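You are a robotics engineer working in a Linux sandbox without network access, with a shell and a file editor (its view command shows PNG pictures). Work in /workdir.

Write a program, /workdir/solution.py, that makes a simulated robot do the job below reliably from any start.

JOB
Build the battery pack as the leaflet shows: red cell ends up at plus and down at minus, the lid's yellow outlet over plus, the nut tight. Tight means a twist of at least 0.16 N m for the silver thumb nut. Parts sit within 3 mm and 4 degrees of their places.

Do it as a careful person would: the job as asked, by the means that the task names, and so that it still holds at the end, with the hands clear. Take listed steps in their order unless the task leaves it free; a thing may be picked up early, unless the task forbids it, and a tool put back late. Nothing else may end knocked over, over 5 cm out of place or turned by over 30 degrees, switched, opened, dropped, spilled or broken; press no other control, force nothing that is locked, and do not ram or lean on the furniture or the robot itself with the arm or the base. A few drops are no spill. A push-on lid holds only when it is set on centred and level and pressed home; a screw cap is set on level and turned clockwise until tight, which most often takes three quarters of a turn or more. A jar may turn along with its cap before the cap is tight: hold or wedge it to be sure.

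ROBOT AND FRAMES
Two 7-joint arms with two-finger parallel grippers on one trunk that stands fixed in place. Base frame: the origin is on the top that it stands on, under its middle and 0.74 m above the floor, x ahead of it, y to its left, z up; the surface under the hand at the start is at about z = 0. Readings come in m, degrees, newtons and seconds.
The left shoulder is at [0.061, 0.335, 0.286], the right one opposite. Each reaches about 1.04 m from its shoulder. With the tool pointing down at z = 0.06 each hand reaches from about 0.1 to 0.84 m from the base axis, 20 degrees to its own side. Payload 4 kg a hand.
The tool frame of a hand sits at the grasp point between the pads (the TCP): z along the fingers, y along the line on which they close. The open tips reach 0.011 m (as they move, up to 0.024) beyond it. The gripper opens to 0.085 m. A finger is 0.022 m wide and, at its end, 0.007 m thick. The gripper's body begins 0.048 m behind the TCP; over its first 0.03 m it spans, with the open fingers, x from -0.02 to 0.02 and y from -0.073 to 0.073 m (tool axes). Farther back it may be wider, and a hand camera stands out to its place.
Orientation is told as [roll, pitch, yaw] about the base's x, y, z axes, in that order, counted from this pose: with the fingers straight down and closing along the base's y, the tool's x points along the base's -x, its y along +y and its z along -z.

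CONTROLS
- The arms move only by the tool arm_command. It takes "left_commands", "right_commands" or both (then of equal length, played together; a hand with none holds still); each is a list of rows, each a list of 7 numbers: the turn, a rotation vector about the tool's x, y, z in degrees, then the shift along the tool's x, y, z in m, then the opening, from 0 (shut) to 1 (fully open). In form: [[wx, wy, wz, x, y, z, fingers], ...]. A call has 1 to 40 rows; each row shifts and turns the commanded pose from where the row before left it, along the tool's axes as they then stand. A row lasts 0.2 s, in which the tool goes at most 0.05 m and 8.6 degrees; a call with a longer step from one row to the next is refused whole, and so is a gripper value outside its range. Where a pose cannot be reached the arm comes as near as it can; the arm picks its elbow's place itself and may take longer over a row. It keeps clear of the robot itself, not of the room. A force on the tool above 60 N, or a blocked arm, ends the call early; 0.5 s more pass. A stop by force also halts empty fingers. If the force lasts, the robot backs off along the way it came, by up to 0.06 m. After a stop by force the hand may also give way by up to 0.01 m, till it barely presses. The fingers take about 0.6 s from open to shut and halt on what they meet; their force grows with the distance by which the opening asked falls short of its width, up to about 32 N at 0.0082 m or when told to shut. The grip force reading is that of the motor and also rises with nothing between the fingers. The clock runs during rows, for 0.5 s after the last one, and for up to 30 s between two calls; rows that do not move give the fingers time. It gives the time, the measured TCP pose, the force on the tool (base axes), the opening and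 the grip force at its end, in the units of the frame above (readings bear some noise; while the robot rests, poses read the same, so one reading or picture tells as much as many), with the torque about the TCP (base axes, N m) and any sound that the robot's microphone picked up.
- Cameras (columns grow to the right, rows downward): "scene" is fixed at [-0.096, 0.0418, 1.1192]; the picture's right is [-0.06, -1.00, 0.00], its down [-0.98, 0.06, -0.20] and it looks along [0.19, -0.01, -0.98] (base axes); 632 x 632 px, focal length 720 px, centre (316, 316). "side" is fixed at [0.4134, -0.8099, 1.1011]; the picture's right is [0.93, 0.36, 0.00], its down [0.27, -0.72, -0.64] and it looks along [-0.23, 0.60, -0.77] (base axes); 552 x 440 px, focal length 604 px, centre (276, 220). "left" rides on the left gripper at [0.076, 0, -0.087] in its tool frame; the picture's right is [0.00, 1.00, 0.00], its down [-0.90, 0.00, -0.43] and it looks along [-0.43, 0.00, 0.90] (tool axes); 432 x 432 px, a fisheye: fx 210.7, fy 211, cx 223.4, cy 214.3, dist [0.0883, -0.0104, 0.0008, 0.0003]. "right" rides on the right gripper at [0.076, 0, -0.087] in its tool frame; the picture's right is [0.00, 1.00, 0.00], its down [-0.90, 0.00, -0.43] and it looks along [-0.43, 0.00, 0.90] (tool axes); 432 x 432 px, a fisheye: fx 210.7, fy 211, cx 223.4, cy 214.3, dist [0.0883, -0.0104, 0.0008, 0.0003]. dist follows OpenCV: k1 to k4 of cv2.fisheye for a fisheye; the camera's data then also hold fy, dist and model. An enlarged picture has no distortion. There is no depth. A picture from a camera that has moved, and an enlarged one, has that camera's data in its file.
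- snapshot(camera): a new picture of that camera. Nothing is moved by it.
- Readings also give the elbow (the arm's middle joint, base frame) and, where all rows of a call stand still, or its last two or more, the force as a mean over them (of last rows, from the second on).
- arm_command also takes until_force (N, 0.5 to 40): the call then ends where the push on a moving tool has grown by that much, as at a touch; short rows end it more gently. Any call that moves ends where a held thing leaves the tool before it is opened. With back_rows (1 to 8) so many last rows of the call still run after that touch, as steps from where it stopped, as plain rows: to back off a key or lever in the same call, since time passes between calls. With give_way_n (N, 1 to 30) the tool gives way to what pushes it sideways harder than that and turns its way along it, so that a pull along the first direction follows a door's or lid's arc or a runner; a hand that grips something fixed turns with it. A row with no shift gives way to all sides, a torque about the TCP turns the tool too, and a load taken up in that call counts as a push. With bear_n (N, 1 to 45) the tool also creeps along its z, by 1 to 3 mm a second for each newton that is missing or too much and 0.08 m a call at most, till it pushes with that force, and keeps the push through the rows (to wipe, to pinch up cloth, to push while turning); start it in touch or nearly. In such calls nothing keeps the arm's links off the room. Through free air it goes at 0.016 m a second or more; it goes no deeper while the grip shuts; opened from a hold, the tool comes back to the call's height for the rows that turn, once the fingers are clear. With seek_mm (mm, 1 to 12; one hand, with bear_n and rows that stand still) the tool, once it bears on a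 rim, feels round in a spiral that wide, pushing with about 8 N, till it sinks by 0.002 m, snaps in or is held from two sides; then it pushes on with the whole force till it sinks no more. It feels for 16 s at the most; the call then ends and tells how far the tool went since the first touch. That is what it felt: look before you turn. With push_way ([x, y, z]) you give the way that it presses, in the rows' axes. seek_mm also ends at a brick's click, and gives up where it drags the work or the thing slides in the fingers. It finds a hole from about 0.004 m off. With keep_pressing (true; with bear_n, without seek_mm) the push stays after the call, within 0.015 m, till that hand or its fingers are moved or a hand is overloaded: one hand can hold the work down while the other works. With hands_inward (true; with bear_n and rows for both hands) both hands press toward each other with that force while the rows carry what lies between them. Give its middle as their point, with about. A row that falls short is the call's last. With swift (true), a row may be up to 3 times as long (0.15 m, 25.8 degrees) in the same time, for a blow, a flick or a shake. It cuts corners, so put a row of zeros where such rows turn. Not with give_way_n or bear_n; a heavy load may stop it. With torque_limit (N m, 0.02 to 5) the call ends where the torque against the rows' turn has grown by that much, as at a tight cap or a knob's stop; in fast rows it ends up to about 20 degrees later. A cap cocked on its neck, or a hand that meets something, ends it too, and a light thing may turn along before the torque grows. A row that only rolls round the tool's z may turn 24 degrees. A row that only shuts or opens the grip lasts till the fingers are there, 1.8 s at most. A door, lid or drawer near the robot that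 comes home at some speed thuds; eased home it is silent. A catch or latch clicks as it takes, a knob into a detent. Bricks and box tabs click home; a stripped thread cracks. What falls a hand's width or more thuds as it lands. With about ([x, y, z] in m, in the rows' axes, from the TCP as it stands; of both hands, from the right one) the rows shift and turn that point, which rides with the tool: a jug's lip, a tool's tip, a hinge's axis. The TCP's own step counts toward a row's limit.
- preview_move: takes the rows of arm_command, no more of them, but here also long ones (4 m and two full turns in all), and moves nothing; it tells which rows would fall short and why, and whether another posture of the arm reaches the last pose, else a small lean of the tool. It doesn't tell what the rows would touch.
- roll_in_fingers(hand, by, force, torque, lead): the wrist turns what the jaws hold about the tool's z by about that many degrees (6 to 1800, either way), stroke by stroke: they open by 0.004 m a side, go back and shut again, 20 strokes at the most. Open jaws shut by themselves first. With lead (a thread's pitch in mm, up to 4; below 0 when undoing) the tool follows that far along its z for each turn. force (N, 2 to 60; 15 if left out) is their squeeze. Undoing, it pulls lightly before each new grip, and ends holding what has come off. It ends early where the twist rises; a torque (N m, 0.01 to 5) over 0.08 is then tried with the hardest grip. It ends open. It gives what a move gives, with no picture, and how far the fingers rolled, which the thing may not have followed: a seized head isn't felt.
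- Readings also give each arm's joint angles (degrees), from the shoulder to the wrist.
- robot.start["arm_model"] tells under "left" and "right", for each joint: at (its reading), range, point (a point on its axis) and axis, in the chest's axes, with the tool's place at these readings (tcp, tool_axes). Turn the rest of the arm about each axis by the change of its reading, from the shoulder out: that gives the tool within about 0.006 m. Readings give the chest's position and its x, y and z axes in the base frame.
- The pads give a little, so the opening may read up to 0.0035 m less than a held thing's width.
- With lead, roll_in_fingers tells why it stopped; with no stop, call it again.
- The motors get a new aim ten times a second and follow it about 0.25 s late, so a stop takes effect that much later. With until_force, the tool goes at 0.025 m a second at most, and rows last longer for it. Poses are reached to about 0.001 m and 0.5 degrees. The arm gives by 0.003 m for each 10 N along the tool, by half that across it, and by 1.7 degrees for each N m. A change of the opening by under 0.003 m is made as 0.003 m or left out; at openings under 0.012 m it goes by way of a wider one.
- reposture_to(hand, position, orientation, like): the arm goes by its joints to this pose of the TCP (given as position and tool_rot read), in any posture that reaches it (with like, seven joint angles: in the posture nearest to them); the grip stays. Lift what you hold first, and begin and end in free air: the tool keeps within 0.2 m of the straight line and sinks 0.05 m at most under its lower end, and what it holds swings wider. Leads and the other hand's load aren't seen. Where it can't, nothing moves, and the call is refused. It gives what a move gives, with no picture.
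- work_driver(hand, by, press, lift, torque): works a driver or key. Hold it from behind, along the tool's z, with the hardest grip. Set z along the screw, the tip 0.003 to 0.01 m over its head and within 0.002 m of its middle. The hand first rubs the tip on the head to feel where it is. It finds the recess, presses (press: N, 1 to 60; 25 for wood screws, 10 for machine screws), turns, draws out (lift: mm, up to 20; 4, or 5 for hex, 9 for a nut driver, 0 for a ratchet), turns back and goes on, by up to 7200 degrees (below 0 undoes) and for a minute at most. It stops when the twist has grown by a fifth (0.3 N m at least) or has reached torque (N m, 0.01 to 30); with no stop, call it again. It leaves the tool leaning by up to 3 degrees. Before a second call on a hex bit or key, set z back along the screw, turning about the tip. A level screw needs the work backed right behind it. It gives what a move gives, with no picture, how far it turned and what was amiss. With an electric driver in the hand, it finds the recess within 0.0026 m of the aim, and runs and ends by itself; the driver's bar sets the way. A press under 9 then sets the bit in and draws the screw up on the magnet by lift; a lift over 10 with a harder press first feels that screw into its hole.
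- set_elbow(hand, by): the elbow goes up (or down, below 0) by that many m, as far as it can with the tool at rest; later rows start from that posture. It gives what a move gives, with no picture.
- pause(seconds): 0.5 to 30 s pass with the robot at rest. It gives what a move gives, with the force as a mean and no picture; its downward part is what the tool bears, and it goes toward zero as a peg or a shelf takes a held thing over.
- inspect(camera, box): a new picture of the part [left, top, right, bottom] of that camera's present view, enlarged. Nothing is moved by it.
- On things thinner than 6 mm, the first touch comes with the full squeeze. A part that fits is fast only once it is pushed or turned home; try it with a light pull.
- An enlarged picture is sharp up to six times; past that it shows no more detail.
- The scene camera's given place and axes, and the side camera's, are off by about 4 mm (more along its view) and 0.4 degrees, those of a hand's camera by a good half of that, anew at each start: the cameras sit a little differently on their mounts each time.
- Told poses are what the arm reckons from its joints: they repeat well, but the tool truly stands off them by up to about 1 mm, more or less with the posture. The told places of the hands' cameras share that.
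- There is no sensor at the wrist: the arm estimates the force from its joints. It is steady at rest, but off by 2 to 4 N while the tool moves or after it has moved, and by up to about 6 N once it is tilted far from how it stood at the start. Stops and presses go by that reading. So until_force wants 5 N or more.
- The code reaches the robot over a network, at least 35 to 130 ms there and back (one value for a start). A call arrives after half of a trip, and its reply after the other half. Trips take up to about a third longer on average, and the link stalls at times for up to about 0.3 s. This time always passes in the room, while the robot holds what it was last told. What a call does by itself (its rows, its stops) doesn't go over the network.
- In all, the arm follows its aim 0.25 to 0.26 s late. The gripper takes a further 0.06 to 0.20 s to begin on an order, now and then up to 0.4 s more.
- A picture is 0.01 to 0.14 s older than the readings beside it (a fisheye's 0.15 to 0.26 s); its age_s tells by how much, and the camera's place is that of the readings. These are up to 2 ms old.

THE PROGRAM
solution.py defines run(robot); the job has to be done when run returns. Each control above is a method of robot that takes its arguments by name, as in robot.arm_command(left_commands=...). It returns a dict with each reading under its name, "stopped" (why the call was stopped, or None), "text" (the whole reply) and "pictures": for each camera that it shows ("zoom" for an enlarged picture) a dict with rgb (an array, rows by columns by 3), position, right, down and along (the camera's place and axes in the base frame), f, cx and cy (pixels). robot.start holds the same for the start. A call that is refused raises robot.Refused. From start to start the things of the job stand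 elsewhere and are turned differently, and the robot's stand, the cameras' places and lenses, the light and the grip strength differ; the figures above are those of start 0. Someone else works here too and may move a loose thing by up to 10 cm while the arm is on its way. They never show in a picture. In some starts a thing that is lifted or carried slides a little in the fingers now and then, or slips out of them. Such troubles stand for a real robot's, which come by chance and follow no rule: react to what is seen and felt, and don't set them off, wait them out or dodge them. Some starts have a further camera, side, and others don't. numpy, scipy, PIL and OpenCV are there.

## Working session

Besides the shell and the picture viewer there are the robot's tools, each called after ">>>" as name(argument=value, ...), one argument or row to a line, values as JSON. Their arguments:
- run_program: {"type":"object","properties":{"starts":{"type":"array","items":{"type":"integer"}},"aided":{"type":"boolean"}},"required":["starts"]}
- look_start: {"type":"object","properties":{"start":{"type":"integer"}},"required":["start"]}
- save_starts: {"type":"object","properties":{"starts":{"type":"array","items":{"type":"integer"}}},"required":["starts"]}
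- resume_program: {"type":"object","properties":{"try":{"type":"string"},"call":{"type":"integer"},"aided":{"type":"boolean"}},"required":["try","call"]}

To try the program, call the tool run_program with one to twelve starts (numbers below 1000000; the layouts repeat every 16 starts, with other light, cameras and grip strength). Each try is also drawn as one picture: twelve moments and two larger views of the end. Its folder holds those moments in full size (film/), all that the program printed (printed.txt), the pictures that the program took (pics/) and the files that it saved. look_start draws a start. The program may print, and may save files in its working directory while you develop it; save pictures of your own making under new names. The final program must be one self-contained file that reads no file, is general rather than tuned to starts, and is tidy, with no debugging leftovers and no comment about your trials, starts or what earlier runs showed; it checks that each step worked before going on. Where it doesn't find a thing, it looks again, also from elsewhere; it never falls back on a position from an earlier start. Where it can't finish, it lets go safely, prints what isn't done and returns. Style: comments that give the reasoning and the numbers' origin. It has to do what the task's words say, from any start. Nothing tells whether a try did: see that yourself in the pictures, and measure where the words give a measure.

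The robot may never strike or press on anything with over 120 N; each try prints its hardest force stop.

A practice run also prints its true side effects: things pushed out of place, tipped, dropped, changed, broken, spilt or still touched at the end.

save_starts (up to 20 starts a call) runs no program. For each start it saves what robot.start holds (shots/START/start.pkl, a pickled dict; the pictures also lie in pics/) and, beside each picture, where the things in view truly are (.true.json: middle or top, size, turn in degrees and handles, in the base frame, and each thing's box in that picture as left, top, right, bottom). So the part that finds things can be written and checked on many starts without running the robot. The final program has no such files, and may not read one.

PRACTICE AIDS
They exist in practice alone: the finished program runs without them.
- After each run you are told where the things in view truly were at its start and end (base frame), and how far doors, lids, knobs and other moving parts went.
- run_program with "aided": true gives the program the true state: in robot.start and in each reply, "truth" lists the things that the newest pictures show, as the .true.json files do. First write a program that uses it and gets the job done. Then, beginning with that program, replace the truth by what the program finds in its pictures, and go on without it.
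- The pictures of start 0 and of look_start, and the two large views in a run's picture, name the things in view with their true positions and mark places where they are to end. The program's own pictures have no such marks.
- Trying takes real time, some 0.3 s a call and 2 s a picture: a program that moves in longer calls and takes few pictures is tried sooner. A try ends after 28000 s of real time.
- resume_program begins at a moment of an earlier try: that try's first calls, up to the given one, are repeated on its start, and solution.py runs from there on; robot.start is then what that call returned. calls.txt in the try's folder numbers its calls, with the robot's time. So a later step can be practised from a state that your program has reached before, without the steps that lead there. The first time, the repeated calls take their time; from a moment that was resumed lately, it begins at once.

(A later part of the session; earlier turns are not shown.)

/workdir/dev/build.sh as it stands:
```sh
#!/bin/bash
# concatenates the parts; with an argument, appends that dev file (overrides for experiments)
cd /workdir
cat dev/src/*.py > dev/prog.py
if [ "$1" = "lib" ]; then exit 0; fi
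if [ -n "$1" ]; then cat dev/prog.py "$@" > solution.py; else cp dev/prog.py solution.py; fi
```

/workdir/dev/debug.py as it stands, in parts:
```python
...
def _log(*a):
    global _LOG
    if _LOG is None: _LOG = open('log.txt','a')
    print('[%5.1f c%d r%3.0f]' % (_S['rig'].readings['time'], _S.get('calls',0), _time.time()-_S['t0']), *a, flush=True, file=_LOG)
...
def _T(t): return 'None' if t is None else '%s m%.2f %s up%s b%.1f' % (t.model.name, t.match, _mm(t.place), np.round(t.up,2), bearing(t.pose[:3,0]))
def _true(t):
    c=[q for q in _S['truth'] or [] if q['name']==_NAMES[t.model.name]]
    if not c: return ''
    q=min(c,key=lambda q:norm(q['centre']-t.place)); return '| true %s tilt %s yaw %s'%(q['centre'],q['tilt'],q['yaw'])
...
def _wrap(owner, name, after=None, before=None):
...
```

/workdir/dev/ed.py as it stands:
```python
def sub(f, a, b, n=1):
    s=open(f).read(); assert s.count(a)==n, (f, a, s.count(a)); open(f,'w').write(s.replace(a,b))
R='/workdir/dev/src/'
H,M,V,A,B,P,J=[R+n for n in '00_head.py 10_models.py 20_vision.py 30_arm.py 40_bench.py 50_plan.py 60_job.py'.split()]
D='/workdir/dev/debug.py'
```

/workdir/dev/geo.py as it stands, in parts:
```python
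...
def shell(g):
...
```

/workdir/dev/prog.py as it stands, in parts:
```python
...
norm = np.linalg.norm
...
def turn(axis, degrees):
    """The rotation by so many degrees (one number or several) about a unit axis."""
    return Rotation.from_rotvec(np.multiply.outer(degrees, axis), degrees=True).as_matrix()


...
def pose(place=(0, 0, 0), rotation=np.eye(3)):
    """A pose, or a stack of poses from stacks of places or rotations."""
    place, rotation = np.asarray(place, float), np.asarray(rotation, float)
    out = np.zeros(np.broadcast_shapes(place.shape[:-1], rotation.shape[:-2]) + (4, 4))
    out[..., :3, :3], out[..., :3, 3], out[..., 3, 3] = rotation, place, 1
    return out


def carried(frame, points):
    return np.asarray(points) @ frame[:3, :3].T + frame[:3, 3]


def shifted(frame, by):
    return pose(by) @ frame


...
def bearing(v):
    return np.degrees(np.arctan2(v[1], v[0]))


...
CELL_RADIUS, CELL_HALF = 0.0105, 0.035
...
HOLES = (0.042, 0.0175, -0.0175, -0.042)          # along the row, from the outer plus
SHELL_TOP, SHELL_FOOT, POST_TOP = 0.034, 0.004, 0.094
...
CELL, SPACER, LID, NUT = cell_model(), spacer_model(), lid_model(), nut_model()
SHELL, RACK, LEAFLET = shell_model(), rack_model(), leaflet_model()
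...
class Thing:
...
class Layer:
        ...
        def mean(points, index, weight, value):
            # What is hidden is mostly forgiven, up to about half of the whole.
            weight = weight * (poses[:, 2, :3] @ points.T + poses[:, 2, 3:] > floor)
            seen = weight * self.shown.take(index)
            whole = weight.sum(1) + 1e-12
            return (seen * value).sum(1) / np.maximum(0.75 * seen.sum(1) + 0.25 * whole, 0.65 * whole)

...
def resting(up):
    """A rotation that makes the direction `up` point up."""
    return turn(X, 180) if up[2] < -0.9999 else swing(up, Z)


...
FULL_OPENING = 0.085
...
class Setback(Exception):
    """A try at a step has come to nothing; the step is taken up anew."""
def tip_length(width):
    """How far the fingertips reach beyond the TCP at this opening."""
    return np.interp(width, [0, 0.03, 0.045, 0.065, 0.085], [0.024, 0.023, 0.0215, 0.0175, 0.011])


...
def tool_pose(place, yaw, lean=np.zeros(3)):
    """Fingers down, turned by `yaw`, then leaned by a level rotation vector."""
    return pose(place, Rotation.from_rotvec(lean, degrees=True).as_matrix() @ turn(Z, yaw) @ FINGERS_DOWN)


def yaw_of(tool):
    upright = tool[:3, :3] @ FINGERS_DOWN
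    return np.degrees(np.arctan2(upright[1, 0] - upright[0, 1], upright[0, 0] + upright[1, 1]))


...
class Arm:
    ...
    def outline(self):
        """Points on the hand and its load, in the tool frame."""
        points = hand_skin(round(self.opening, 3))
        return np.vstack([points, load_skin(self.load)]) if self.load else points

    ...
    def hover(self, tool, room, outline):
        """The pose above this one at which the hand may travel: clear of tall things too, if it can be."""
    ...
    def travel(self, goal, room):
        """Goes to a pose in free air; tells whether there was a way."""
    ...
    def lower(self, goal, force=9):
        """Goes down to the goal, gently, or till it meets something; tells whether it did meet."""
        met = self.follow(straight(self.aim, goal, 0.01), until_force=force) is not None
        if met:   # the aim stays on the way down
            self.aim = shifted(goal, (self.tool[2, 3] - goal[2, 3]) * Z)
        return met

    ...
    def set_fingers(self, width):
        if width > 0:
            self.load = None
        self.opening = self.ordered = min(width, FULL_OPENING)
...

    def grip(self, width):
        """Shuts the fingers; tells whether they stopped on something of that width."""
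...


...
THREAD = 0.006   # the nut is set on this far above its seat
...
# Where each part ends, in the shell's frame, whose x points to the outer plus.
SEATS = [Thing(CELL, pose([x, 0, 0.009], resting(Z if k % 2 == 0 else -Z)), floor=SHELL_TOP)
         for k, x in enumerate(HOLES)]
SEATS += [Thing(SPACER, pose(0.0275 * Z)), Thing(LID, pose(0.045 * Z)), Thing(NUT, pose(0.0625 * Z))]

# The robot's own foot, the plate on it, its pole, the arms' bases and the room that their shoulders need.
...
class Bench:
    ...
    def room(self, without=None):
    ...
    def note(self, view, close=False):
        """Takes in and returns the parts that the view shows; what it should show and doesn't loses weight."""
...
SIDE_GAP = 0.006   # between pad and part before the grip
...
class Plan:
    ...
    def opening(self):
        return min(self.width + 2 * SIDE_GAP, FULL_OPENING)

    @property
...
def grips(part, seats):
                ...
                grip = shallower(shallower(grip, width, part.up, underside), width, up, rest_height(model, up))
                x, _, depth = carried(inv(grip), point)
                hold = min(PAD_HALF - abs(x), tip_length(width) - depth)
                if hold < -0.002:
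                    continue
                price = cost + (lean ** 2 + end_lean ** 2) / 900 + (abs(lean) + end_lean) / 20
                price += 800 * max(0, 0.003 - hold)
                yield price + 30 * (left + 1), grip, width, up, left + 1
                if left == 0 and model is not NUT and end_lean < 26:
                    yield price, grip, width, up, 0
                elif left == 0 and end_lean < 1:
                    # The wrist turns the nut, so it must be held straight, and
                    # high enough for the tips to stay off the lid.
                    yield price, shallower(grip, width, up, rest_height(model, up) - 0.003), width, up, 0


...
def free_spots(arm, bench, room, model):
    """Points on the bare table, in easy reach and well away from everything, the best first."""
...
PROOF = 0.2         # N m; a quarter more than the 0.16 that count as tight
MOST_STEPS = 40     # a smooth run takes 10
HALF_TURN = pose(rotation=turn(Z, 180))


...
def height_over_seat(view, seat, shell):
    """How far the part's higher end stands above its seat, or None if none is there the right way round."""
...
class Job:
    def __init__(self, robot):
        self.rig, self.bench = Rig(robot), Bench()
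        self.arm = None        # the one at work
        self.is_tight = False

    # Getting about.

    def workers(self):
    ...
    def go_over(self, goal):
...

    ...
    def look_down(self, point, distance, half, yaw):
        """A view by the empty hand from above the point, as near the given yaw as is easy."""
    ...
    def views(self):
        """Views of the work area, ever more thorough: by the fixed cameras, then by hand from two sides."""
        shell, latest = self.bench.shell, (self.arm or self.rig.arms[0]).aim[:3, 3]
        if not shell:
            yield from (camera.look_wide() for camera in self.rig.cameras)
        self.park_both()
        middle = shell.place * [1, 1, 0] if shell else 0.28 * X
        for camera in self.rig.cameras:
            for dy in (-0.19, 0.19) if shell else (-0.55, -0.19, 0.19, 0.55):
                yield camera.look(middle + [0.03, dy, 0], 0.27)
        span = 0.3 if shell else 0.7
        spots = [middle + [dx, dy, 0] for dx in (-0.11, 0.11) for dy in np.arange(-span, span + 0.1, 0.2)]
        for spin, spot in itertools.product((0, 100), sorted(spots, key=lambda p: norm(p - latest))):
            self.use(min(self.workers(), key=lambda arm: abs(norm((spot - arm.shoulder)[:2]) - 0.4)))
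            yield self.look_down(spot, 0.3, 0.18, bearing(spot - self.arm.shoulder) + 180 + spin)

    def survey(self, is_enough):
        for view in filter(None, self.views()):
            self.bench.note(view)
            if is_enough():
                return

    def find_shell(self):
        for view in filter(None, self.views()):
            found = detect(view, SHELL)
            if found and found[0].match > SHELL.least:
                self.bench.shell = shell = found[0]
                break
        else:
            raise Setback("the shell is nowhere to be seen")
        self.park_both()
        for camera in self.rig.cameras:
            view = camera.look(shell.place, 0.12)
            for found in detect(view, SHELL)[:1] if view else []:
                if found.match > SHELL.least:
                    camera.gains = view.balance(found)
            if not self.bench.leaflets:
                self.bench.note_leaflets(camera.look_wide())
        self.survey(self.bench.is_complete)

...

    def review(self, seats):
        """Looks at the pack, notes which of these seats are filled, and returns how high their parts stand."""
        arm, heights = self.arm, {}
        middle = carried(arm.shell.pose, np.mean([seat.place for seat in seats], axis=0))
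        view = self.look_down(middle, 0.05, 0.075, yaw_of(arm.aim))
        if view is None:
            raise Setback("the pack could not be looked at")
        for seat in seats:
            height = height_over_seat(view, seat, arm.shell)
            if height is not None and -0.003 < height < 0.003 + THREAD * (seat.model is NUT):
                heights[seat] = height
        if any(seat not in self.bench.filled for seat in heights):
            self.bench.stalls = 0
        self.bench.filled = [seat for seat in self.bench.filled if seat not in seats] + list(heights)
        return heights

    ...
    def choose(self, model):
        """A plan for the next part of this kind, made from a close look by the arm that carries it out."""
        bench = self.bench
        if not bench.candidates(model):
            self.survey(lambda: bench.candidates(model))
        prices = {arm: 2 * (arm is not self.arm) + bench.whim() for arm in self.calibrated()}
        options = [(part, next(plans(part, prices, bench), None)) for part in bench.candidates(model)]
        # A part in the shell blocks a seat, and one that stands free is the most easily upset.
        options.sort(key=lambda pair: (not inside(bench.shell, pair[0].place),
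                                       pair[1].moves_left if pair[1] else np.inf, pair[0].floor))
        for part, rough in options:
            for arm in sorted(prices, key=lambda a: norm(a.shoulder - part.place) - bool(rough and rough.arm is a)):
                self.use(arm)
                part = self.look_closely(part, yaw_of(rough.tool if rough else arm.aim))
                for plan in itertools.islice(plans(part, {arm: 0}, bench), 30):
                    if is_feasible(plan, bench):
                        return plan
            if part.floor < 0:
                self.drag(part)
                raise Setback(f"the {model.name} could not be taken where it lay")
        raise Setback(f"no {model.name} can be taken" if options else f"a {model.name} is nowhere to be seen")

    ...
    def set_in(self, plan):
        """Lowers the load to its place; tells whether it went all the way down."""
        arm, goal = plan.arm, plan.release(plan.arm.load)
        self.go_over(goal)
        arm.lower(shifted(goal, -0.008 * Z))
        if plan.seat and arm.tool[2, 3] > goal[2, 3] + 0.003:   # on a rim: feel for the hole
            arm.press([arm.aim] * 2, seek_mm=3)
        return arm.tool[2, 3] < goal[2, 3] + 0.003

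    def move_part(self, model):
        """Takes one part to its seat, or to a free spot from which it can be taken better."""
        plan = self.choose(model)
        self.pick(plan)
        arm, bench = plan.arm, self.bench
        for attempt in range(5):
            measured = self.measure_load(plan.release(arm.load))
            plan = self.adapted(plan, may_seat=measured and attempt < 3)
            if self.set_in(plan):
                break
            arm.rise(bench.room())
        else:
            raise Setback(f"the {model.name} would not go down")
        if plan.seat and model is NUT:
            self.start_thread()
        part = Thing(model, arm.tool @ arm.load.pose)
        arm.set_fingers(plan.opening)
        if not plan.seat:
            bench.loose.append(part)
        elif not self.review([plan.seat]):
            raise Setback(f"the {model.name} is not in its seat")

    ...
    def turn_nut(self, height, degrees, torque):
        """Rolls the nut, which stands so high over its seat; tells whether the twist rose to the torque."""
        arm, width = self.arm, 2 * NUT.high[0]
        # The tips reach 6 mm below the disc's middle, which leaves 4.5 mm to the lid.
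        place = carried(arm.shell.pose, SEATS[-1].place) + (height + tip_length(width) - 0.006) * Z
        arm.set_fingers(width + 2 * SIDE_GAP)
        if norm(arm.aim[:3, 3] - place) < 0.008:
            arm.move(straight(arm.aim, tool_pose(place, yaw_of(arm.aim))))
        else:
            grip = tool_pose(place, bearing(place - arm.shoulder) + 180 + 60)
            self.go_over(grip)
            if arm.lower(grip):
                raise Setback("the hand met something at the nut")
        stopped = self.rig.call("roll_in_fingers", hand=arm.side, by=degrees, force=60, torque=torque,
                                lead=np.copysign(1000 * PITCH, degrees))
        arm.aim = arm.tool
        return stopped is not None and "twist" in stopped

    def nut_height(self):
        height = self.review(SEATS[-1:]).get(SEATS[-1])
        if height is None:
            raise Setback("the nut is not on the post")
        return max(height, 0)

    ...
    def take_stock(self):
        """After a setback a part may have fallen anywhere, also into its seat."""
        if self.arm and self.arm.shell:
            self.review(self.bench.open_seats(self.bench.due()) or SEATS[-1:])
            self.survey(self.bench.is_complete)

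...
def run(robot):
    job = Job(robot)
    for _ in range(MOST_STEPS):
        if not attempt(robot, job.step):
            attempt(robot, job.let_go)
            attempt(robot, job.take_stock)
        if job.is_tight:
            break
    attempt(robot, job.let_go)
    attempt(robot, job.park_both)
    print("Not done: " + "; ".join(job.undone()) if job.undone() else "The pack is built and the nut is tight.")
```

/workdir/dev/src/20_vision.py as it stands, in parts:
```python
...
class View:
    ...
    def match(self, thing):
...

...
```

```bash
cd /workdir; cat > /tmp/e1.py <<'EOF'
import sys; sys.path.insert(0,'/workdir/dev')
from ed import *
sub(B,'''SEATS = [Thing(CELL, pose([x, 0, 0.009], resting(Z if k % 2 == 0 else -Z)), floor=SHELL_TOP)
         for k, x in enumerate(HOLES)]
SEATS += [Thing(SPACER, pose(0.0275 * Z)), Thing(LID, pose(0.045 * Z)), Thing(NUT, pose(0.0625 * Z))]
''','''SPACER_SEAT, NUT_SEAT = Thing(SPACER, pose(0.0275 * Z)), Thing(NUT, pose(0.0625 * Z))
SEATS = [Thing(CELL, pose([x, 0, 0.009], resting(Z if k % 2 == 0 else -Z)), floor=SHELL_TOP)
         for k, x in enumerate(HOLES)] + [SPACER_SEAT, Thing(LID, pose(0.045 * Z)), NUT_SEAT]
''')
sub(P,'''        return min(self.width + 2 * SIDE_GAP, FULL_OPENING)
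''','''        outlet = 0.008 * abs(self.grip[2, 1]) * (self.part.model is LID)   # a finger may have to pass it
        return min(self.width + 2 * (SIDE_GAP + outlet), FULL_OPENING)
''')
sub(P,'''                if left == 0 and model is not NUT and end_lean < 26:
                    yield price, grip, width, up, 0
                elif left == 0 and end_lean < 1:
''','''                if left > 0 or (model is SPACER and point.any()):   # held off its middle, it would rock on the post's collar
                    continue
                if model is not NUT and end_lean < 26:
                    yield price, grip, width, up, 0
                elif end_lean < 1:
''')
sub(J,'''    def review(self, seats):
        """Looks at the pack, notes which of these seats are filled, and returns how high their parts stand."""
        arm, heights = self.arm, {}
        middle = carried(arm.shell.pose, np.mean([seat.place for seat in seats], axis=0))
        view = self.look_down(middle, 0.05, 0.075, yaw_of(arm.aim))
        if view is None:
            raise Setback("the pack could not be looked at")
        for seat in seats:
            height = height_over_seat(view, seat, arm.shell)
            if height is not None and -0.003 < height < 0.003 + THREAD * (seat.model is NUT):
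                heights[seat] = height
''','''    def heights(self, seats):
        """How high the parts that show at these seats stand over them."""
        arm = self.arm
        middle = carried(arm.shell.pose, np.mean([seat.place for seat in seats], axis=0))
        view = self.look_down(middle, 0.05, 0.075, yaw_of(arm.aim))
        if view is None:
            raise Setback("the pack could not be looked at")
        heights = {seat: height_over_seat(view, seat, arm.shell) for seat in seats}
        return {seat: height for seat, height in heights.items() if height is not None}

    def review(self, seats):
        """Looks at the pack, notes which of these seats are filled, and returns how high their parts stand."""
        heights = self.heights(seats)
        if heights.get(SPACER_SEAT, 0) > 0.002:   # askew by 2.5 degrees or more
            self.level_spacer()
            heights = self.heights(seats)
        heights = {seat: height for seat, height in heights.items()
                   if -0.003 < height < 0.003 + THREAD * (seat is NUT_SEAT)}
''')
sub(J,'''    def move_part(self, model):
''','''    def level_spacer(self):
        """Pushes each end of the spacer down to its height, with the fingertips astride the outer cell."""
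        arm, width = self.arm, 2 * CELL_RADIUS + 0.003
        row = bearing(arm.shell.pose[:3, 0])
        arm.set_fingers(width)
        for x in (HOLES[0], HOLES[-1]):
            place = carried(arm.shell.pose, SPACER_SEAT.place + [x, 0, SPACER.high[2] + tip_length(width)])
            tool = min((tool_pose(place, row + side) for side in (0, 180)), key=arm.strain)
            self.go_over(tool)
            arm.lower(tool)

    def move_part(self, model):
''')
sub(J,'''        return arm.tool[2, 3] < goal[2, 3] + 0.003
''','''        # A nut that is upside down finds no thread and sinks further.
        return (-0.005 if plan.seat is NUT_SEAT else -np.inf) < arm.tool[2, 3] - goal[2, 3] < 0.003
''')
sub(J,"if plan.seat and model is NUT:","if plan.seat is NUT_SEAT:")
sub(J,"SEATS[-1].place","NUT_SEAT.place")
sub(J,"self.review(SEATS[-1:]).get(SEATS[-1])","self.review([NUT_SEAT]).get(NUT_SEAT)")
sub(J,"or SEATS[-1:])","or [NUT_SEAT])")
sub(J,'''    def survey(self, is_enough):
        for view in filter(None, self.views()):
            self.bench.note(view)
            if is_enough():
                return
''','''    def survey(self, is_enough):
        for view in filter(None, self.views()):
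            self.bench.note(view)
            if is_enough():
                return

    def lost(self, model):
        self.vain_searches += 1
        return Setback(f"the {model.name} is nowhere to be seen")
''')
sub(J,'''            raise Setback("the shell is nowhere to be seen")''','''            raise self.lost(SHELL)''')
sub(J,'''        raise Setback(f"no {model.name} can be taken" if options else f"a {model.name} is nowhere to be seen")''',
'''        raise Setback(f"no {model.name} can be taken") if options else self.lost(model)''')
sub(J,'''        self.is_tight = False

''','''        self.is_tight = False
        self.vain_searches = 0

''')
sub(J,'''        if job.is_tight:
            break''','''        if job.is_tight or job.vain_searches == MOST_SEARCHES:
            break''')
sub(J,'''MOST_STEPS = 40     # a smooth run takes 10
''','''MOST_STEPS = 40     # a smooth run takes 10
MOST_SEARCHES = 3   # of the whole table in vain, each from other sides
''')
sub(J,'''        for spin, spot in itertools.product((0, 100), sorted(spots, key=lambda p: norm(p - latest))):
''','''        spins = np.array([0, 100]) - 70 * self.vain_searches
        for spin, spot in itertools.product(spins, sorted(spots, key=lambda p: norm(p - latest))):
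''')
EOF
python3 /tmp/e1.py; dev/build.sh; grep -n "SEATS\[" dev/prog.py; cat dev/x_nut.py dev/x_n1.py | head -60; grep -n "STEP" runs/026_start42/log.txt | head -20;  grep -n "STEP" runs/026_start30/log.txt | head -20
```

```text
def resume(robot, run, call, state):
    global RESUME
    spy = _Spy(robot); folder = '/workdir/runs/' + run
    spy.__dict__['start'] = _S['start'] = _pickle.load(open(folder + '/start0.pkl', 'rb')); _S['calls'] = call
    job = Job(spy); _restore(job, _pickle.load(open(folder + '/state_%d.pkl' % state, 'rb')))
    job.rig.readings = robot.start
    if call != state: job.arm.aim = job.arm.tool
    return job
def nut_yaw(robot, side):
    r = robot.inspect(camera=side, box=[150,200,300,350])
    return [q['yaw'] for q in r['truth'] if 'thumb' in q['name']]
def run(robot):
    job = resume(robot, '020_start3', 311, 258); arm = job.arm; W = 0.0246
    arm.opening = arm.ordered = W + 0.012
    job.roll(-250, 8); arm.move([tool_pose([*arm.shell.place[:2], arm.tool[2,3]], yaw_of(arm.aim))])
    T = lambda: arm.reading('wrist_torque')[2]
    print('start', nut_yaw(robot, 'right'), arm.tool[:3,3])
    arm.grip(W); y0 = yaw_of(arm.tool); print('grip', T(), arm.reading('grasp_force'))
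    for i in range(36):
        job.roll(2.9, 1.5); print('%.1f %.2f %.4f' % (wrapped(yaw_of(arm.tool)-y0), T(), arm.reading('grip_width')), nut_yaw(robot,'right'), end=' | ' if i%3<2 else '\n')
    arm.set_fingers(W+.012); print('open', T())
    job.roll(-90, 8)
    for torque in (0.17, 0.25, 0.4):
        r = robot.roll_in_fingers(hand='right', by=120, force=60, torque=torque, lead=1); job.rig.readings = r; arm.aim = arm.tool
        print(torque, [l for l in r['text'].split('\n') if not l.startswith(('left','right_','chest','time'))], nut_yaw(robot,'right'))
1:[  0.0 c0 r  0] STEP filled [] loose 
5:[ 19.6 c10 r 25] STEP filled [] loose s0.94(294,-185,5) c0.87(335,117,35) c0.85(345,179,35) c0.81(227,144,41) c0.77(249,282,41) l0.60(360,-27,6) n0.92(122,99,10)
7:[ 55.8 c22 r 38] STEP filled [] loose s0.94(294,-185,5) c0.87(335,117,35) c0.85(345,179,35) c0.81(227,144,41) c0.77(249,282,41) l0.60(360,-27,6) n0.92(122,99,10)
9:[ 92.5 c36 r 50] STEP filled [] loose s0.94(294,-185,5) c0.87(335,117,35) c0.85(345,179,35) c0.81(227,144,41) c0.77(249,282,41) l0.60(360,-27,6) n0.92(122,99,10)
18:[137.4 c62 r 68] STEP filled [0] loose s0.94(294,-185,5) c0.81(227,144,41) c0.77(249,282,41) l0.45(360,-27,6) n0.92(122,99,10) c0.75(335,174,35)
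27:[178.5 c88 r 88] STEP filled [0, 2] loose s0.94(294,-185,5) c0.61(227,144,41) c0.77(249,282,41) l0.45(360,-27,6) n0.92(122,99,10)
38:[219.9 c113 r115] STEP filled [0, 2] loose s0.94(295,-185,5) c0.82(227,144,41) c0.82(304,176,10) l0.60(361,-27,6) n0.92(122,99,10)
47:[272.1 c139 r133] STEP filled [0, 1, 2] loose s0.94(295,-185,5) l0.60(361,-27,6) c0.80(295,171,10)
55:[333.3 c163 r161] STEP filled [0, 1, 2] loose s0.94(295,-185,5) l0.60(361,-27,6) c1.00(349,111,35)
64:[385.8 c192 r181] STEP filled [0, 1, 2, 3] loose s0.94(295,-185,5) l0.60(361,-27,6)
73:[427.3 c219 r204] STEP filled [0, 1, 2, 3] loose s0.92(271,-136,5) l0.60(360,-27,6) n0.92(122,99,10)
85:[487.0 c253 r232] STEP filled [0, 1, 2, 3] loose n0.92(122,99,10) s0.49(249,-29,83) l0.62(360,-27,6)
112:[747.6 c339 r374] STEP filled [0, 1, 2, 3] loose n0.42(71,279,12) n0.55(448,419,12) n0.97(116,95,10) l0.67(352,-30,7)
155:[1191.5 c483 r613] STEP filled [0, 1, 2, 3] loose n0.42(68,280,12) n0.56(448,420,12) l0.69(353,-32,7) n0.97(116,96,10)
179:[1422.5 c560 r735] STEP filled [0, 1, 2, 3, 4] loose n0.42(68,280,12) n0.57(448,420,12) n0.97(116,95,10) l0.62(361,-27,6)
187:[1473.4 c587 r756] STEP filled [0, 1, 2, 3, 4] loose n0.42(68,280,12) n0.57(448,420,12) n0.97(116,95,10) l0.75(344,-15,6)
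196:[1527.3 c615 r777] STEP filled [0, 1, 2, 3, 4, 5] loose n0.42(68,280,12) n0.57(448,420,12) n0.97(116,95,10)
204:[1579.3 c642 r797] STEP filled [0, 1, 2, 3, 4, 5] loose n0.42(68,280,12) n0.57(448,420,12)
212:[1622.2 c661 r812] STEP filled [0, 1, 2, 3, 4, 5] loose n0.42(68,280,12)
223:[1669.5 c684 r834] STEP filled [0, 1, 2, 3, 4, 5] loose n0.92(71,46,10)
1:[  0.0 c0 r  0] STEP filled [] loose 
6:[ 21.8 c11 r 28] STEP filled [] loose s0.93(61,-741,5) l0.65(319,-707,6) c0.87(293,-372,34) c0.85(306,-501,34) c0.84(232,-433,40) c0.81(237,-295,40) l0.55(266,-351,14) l0.54(360,-108,14) n0.97(269,-571,10)
8:[ 58.3 c23 r 38] STEP filled [] loose s0.93(61,-741,5) l0.65(319,-707,6) c0.87(293,-372,34) c0.85(306,-501,34) c0.84(232,-433,40) c0.81(237,-295,40) l0.55(266,-351,14) l0.54(360,-108,14) n0.97(269,-571,10)
21:[103.8 c48 r 65] STEP filled [] loose s0.93(61,-741,5) l0.65(320,-707,6) c0.86(307,-364,34) c0.86(306,-502,34) c0.84(233,-433,40) c0.82(237,-294,40) l0.55(265,-377,14) l0.54(360,-111,14) n0.98(269,-571,10)
31:[155.5 c74 r 89] STEP filled [0] loose s0.93(61,-741,5) l0.65(320,-707,6) c0.86(306,-502,34) l0.54(360,-111,14) n0.98(269,-571,10) c0.57(240,-294,41) c0.49(236,-432,40)
40:[195.9 c100 r108] STEP filled [0, 2] loose s0.93(61,-741,5) l0.65(320,-707,6) l0.54(360,-111,14) c0.57(240,-294,41) c0.36(236,-432,40) n0.92(274,-568,10)
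49:[239.7 c126 r127] STEP filled [0, 2, 3] loose s0.93(61,-741,5) l0.65(320,-707,6) l0.54(360,-111,14) c0.36(236,-432,40) n0.92(274,-568,10)
58:[278.8 c152 r142] STEP filled [0, 1, 2, 3] loose s0.93(61,-741,5) l0.65(320,-707,6) l0.54(360,-111,14) n0.92(274,-568,10) l0.55(273,-380,14)
67:[316.6 c177 r158] STEP filled [0, 1, 2, 3] loose l0.54(360,-111,14) l0.55(273,-380,14) s0.97(126,-670,5) l0.64(320,-707,6) n0.98(268,-571,10)
76:[364.8 c204 r177] STEP filled [0, 1, 2, 3, 4] loose l0.54(360,-111,14) l0.55(273,-380,14) l0.64(320,-707,6) n0.98(268,-571,10)
85:[402.9 c229 r194] STEP filled [0, 1, 2, 3, 4] loose l0.54(360,-111,14) l0.55(273,-380,14) l0.64(276,-687,6) n0.98(269,-571,10)
92:[440.1 c250 r212] STEP filled [0, 1, 2, 3, 4] loose l0.54(360,-111,14) l0.55(273,-380,14) l0.73(347,-652,6) n0.97(269,-571,10)
101:[484.1 c277 r232] STEP filled [0, 1, 2, 3, 4, 5] loose l0.54(360,-111,14) l0.55(273,-380,14) n0.97(269,-571,10)
109:[528.7 c302 r251] STEP filled [0, 1, 2, 3, 4, 5] loose l0.54(360,-111,14) l0.55(273,-380,14) n0.98(250,-602,10)
120:[587.5 c338 r276] STEP filled [0, 1, 2, 3, 4, 5] loose l0.54(360,-111,14) l0.55(273,-380,14) n0.94(193,-582,96)
127:[625.2 c358 r291] STEP filled [0, 1, 2, 3, 4, 5] loose l0.54(360,-111,14) l0.55(273,-380,14) n0.94(193,-582,96)
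134:[663.0 c378 r305] STEP filled [0, 1, 2, 3, 4, 5] loose l0.54(360,-111,14) l0.55(273,-380,14) n0.94(193,-582,96)
145:[727.0 c413 r332] STEP filled [0, 1, 2, 3, 4, 5] loose l0.54(360,-111,14) l0.55(273,-380,14) n0.94(193,-582,96)
156:[787.8 c448 r362] STEP filled [0, 1, 2, 3, 4, 5] loose l0.54(360,-111,14) l0.55(273,-380,14) n0.93(193,-582,96)
163:[825.8 c468 r375] STEP filled [0, 1, 2, 3, 4, 5] loose l0.54(360,-111,14) l0.55(273,-380,14) n0.93(193,-582,96)
```

```bash
cd /workdir; cat > dev/res.py <<'EOF'
RESUME=('026_start42',253)
MOST_STEPS=3
def _no_tighten(s): s.is_tight = True
Job.tighten = _no_tighten
_first=[1]
def _once(s):
    if _first: _first.pop(); raise Setback('resume')
_wrap(Job,'step',before=_once)
EOF
dev/build.sh dev/debug.py dev/res.py
```

```text
(no output)
```

>>> resume_program(
  try="026_start42",
  call=253,
  aided=true,
)

```text
start 42: the program ran to its end; ended at 660 s after 92 calls; force stops 0; side effects: none; picture: runs/029_start42/film.png
truly, at the start (base frame, m): 
truly, at the end (base frame, m): green cell middle [0.249, -0.048, 0.043], turned 8.0 degrees; green cell middle [0.249, -0.072, 0.043], turned -115.0 degrees; green cell middle [0.249, 0.012, 0.043], turned -136.0 degrees; green cell middle [0.249, -0.012, 0.043], turned 120.0 degrees; blue cell spacer middle [0.249, -0.03, 0.062], turned -90.0 degrees; black contact lid middle [0.249, -0.03, 0.083], turned -90.0 degrees; silver thumb nut middle [0.249, -0.03, 0.099], turned -167.0 degrees; wound stator middle [0.229, 0.48, 0.016], turned -90.0 degrees; leaflet middle [0.538, 0.59, 0.133], turned -90.0 degrees; ball bearing middle [0.324, 0.81, 0.024], turned -90.0 degrees; red motor bell middle [0.229, 0.8, 0.024], turned -70.0 degrees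; gold shaft nut middle [0.324, 0.86, 0.028], turned 90.0 degrees
Setback: resume
Not done: the nut not tightened
```

```bash
cd /workdir; cut -c1-200 runs/029_start42/log.txt
```

```text
[487.0 c253 r157] SETBACK resume
[495.5 c257 r161]  seat v1 spacer h=3.2 m0.37 | true [0.249, -0.03, 0.062] tilt 4 yaw -90.0
[521.9 c271 r172]  seat v2 spacer h=1.8 m0.44 | true [0.249, -0.03, 0.062] tilt 2 yaw -90.0
[530.6 c276 r179]  note v3 l0.61(361,-27,6) complete
[530.6 c276 r179] STEP filled [0, 1, 2, 3, 4] loose n0.92(122,99,10) s0.49(249,-29,83) l0.61(361,-27,6)
[541.2 c280 r185]  note v4 l0.54(353,-31,7) n0.74(446,-69,12) n0.72(444,-26,12) complete
[541.2 c280 r185]  refined v4 lid m0.54 [354.  -31.4   7.1] up[0. 0. 1.] b-166.3 | true [0.352, -0.03, 0.011] tilt 0 yaw 14.0
[541.2 c282 r185] PLAN left lid left=0 pick yaw -166 lean 0 tw 65 z 25.2 -> [249.7 -31.3  79. ] yaw 90 lean 0 tw -28
[558.4 c292 r192]  picked w 0.0281 N 22.3 q [ 50.5  32.1  -0.4  97.5   0.3  50.5 -64.7]
[565.7 c295 r197]  held v6 lid m0.39 d[-1.2 -0.7 -0.2] turn[-0.   0.1  0. ] [296.7 -10.6 114.7] | true [0.296, -0.01, 0.119] tilt 0 yaw -90.0
[568.8 c298 r201]   stop: row 5 (left hand): the force 's line, as far along [0.2494, -0.0318, 0.0971] F [0.7, 0.9, 1.5] T [-0.11, 0.19, 0.09] w 0.0281
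[571.4 c298 r201]  set_in True off [0.3 0.1 0.4]
[578.0 c304 r205]  seat v7 lid h=0.0 m0.61 | true [0.249, -0.03, 0.083] tilt 0 yaw -90.0
[578.0 c304 r205] STEP filled [0, 1, 2, 3, 4, 5] loose n0.92(122,99,10) s0.49(249,-29,83) n0.74(446,-69,12) n0.72(444,-26,12)
[597.2 c313 r212]  note v8 n0.94(116,95,10) complete
[605.9 c316 r216]  refined v8 nut m0.94 [116.7  95.7  10.5] up[0. 0. 1.] b71.3 | true [0.116, 0.095, 0.008] tilt 0 yaw -50.0
[605.9 c318 r220] PLAN right nut left=0 pick yaw -94 lean 0 tw 4 z 28.2 -> [249.3 -29.8 102.5] yaw -60 lean 0 tw 62
[628.1 c328 r228]  picked w 0.0244 N 21.9 q [ 80.7  28.1  -2.2 104.2   1.5  47.9   2.6]
[633.6 c331 r232]  held v11 nut m0.85 d[-0.1  0.   0. ] turn[0.1 0.  0. ] [295.5 -10.3 118.7] | true [0.295, -0.01, 0.117] tilt 1 yaw -16.0
[636.6 c334 r236]   stop: row 3 (right hand): the force 's line, as far alon [0.2494, -0.0296, 0.1195] F [-0.9, -1.0, -0.7] T [0.24, -0.08, 0.15] w 0.0239
[638.4 c334 r236]  set_in True off [ 0.1  0.2 -1. ]
[651.2 c341 r246]  seat v12 nut h=5.4 m0.93 | true [0.249, -0.03, 0.099] tilt 0 yaw -167.0
[659.9 c345 r248] END
```

```bash
cd /workdir; cat > /tmp/e1.py <<'EOF'
import sys; sys.path.insert(0,'/workdir/dev')
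from ed import *
sub(J,'''            place = carried(arm.shell.pose, SPACER_SEAT.place + [x, 0, SPACER.high[2] + tip_length(width)])
''','''            # The tips' edges are rounded, so they go 1 mm lower than the spacer's top.
            place = carried(arm.shell.pose, SPACER_SEAT.place + [x, 0, SPACER.high[2] + tip_length(width) - 0.001])
''')
EOF
python3 /tmp/e1.py; cat > dev/res.py <<'EOF'
RESUME=('026_start30',302)
MOST_STEPS=40
def _no_tighten(s): s.is_tight = True
Job.tighten = _no_tighten
_n=[0]
_rnd=np.random.default_rng(5)
def _drop(r, s, plan):
    arm = plan.arm
    if plan.moves_left or _n[0]>=9: return
    _n[0]+=1; room=s.bench.room()
    spots=free_spots(arm,s.bench,room,NUT)
    for _ in range(30):
        p = spots[_rnd.integers(3)][1]+.03*Z
        t = arm.hover(tool_pose(p, yaw_of(arm.aim)+_rnd.normal(0,30), turn(Z,_rnd.random()*360)@X*(20+_rnd.random()*45)), room, arm.outline())
        if t[2,3] < .2 and arm.travel(t, room): break
    arm.lower(shifted(arm.aim, -_rnd.uniform(.02,.07)*Z))
    arm.set_fingers(FULL_OPENING); arm.ordered = FULL_OPENING
    raise Setback('DROPPED nut')
_wrap(Job, 'pick', _drop)
def _ar(r, views, part): _log(' as_resting', _T(part), '->', _T(r), [round(float(v.match(r)),2) for v in views], 'v', [v.n for v in views], _true(r))
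_wrap(None,'as_resting',_ar)
EOF
dev/build.sh dev/debug.py dev/res.py
```

```text
(no output)
```

>>> resume_program(
  try="026_start30",
  call=302,
  aided=true,
)

```text
start 30: the program ran to its end; ended at 2347 s after 863 calls; force stops 0; side effects: none; picture: runs/030_start30/film.png
truly, at the start (base frame, m): green cell middle [0.298, -0.371, 0.035], turned -147.0 degrees; green cell middle [0.242, -0.295, 0.041], turned 88.0 degrees; green cell middle [0.311, -0.5, 0.035], turned -155.0 degrees; green cell middle [0.237, -0.433, 0.041], turned 88.0 degrees; blue cell spacer middle [0.069, -0.738, 0.006], turned -113.0 degrees; black contact lid middle [0.325, -0.704, 0.011], turned -73.0 degrees; silver thumb nut middle [0.275, -0.569, 0.008], turned -132.0 degrees; leaflet middle [0.488, 0.04, 0.133], turned -90.0 degrees; leaflet middle [0.509, -0.596, 0.133], turned -92.0 degrees; wooden cell rack middle [0.24, -0.364, 0.015], turned -92.0 degrees; white pack shell middle [0.199, -0.58, 0.049], turned -90.0 degrees
truly, at the end (base frame, m): green cell middle [0.199, -0.538, 0.043], turned 93.0 degrees; green cell middle [0.199, -0.622, 0.043], turned -13.0 degrees; green cell middle [0.199, -0.597, 0.043], turned 146.0 degrees; green cell middle [0.199, -0.562, 0.043], turned 31.0 degrees; blue cell spacer middle [0.199, -0.58, 0.062], turned -90.0 degrees; black contact lid middle [0.199, -0.58, 0.083], turned -90.0 degrees; silver thumb nut middle [0.199, -0.58, 0.099], turned -77.0 degrees; leaflet middle [0.488, 0.04, 0.133], turned -90.0 degrees; wound stator middle [0.179, -0.07, 0.016], turned -90.0 degrees; spring clamp middle [0.481, 0.589, 0.013], turned 125.0 degrees; ball bearing middle [0.274, 0.36, 0.024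], turned -90.0 degrees; gold shaft nut middle [0.274, 0.31, 0.028], turned 90.0 degrees; wooden cell rack middle [0.24, -0.364, 0.015], turned -92.0 degrees; bearing peg board middle [0.274, 0.31, 0.013], turned -90.0 degrees
Setback: DROPPED nut
Setback: DROPPED nut
Setback: DROPPED nut
Setback: DROPPED nut
Setback: DROPPED nut
Setback: DROPPED nut
Setback: DROPPED nut
Setback: DROPPED nut
Setback: DROPPED nut
The pack is built and the nut is tight.
```

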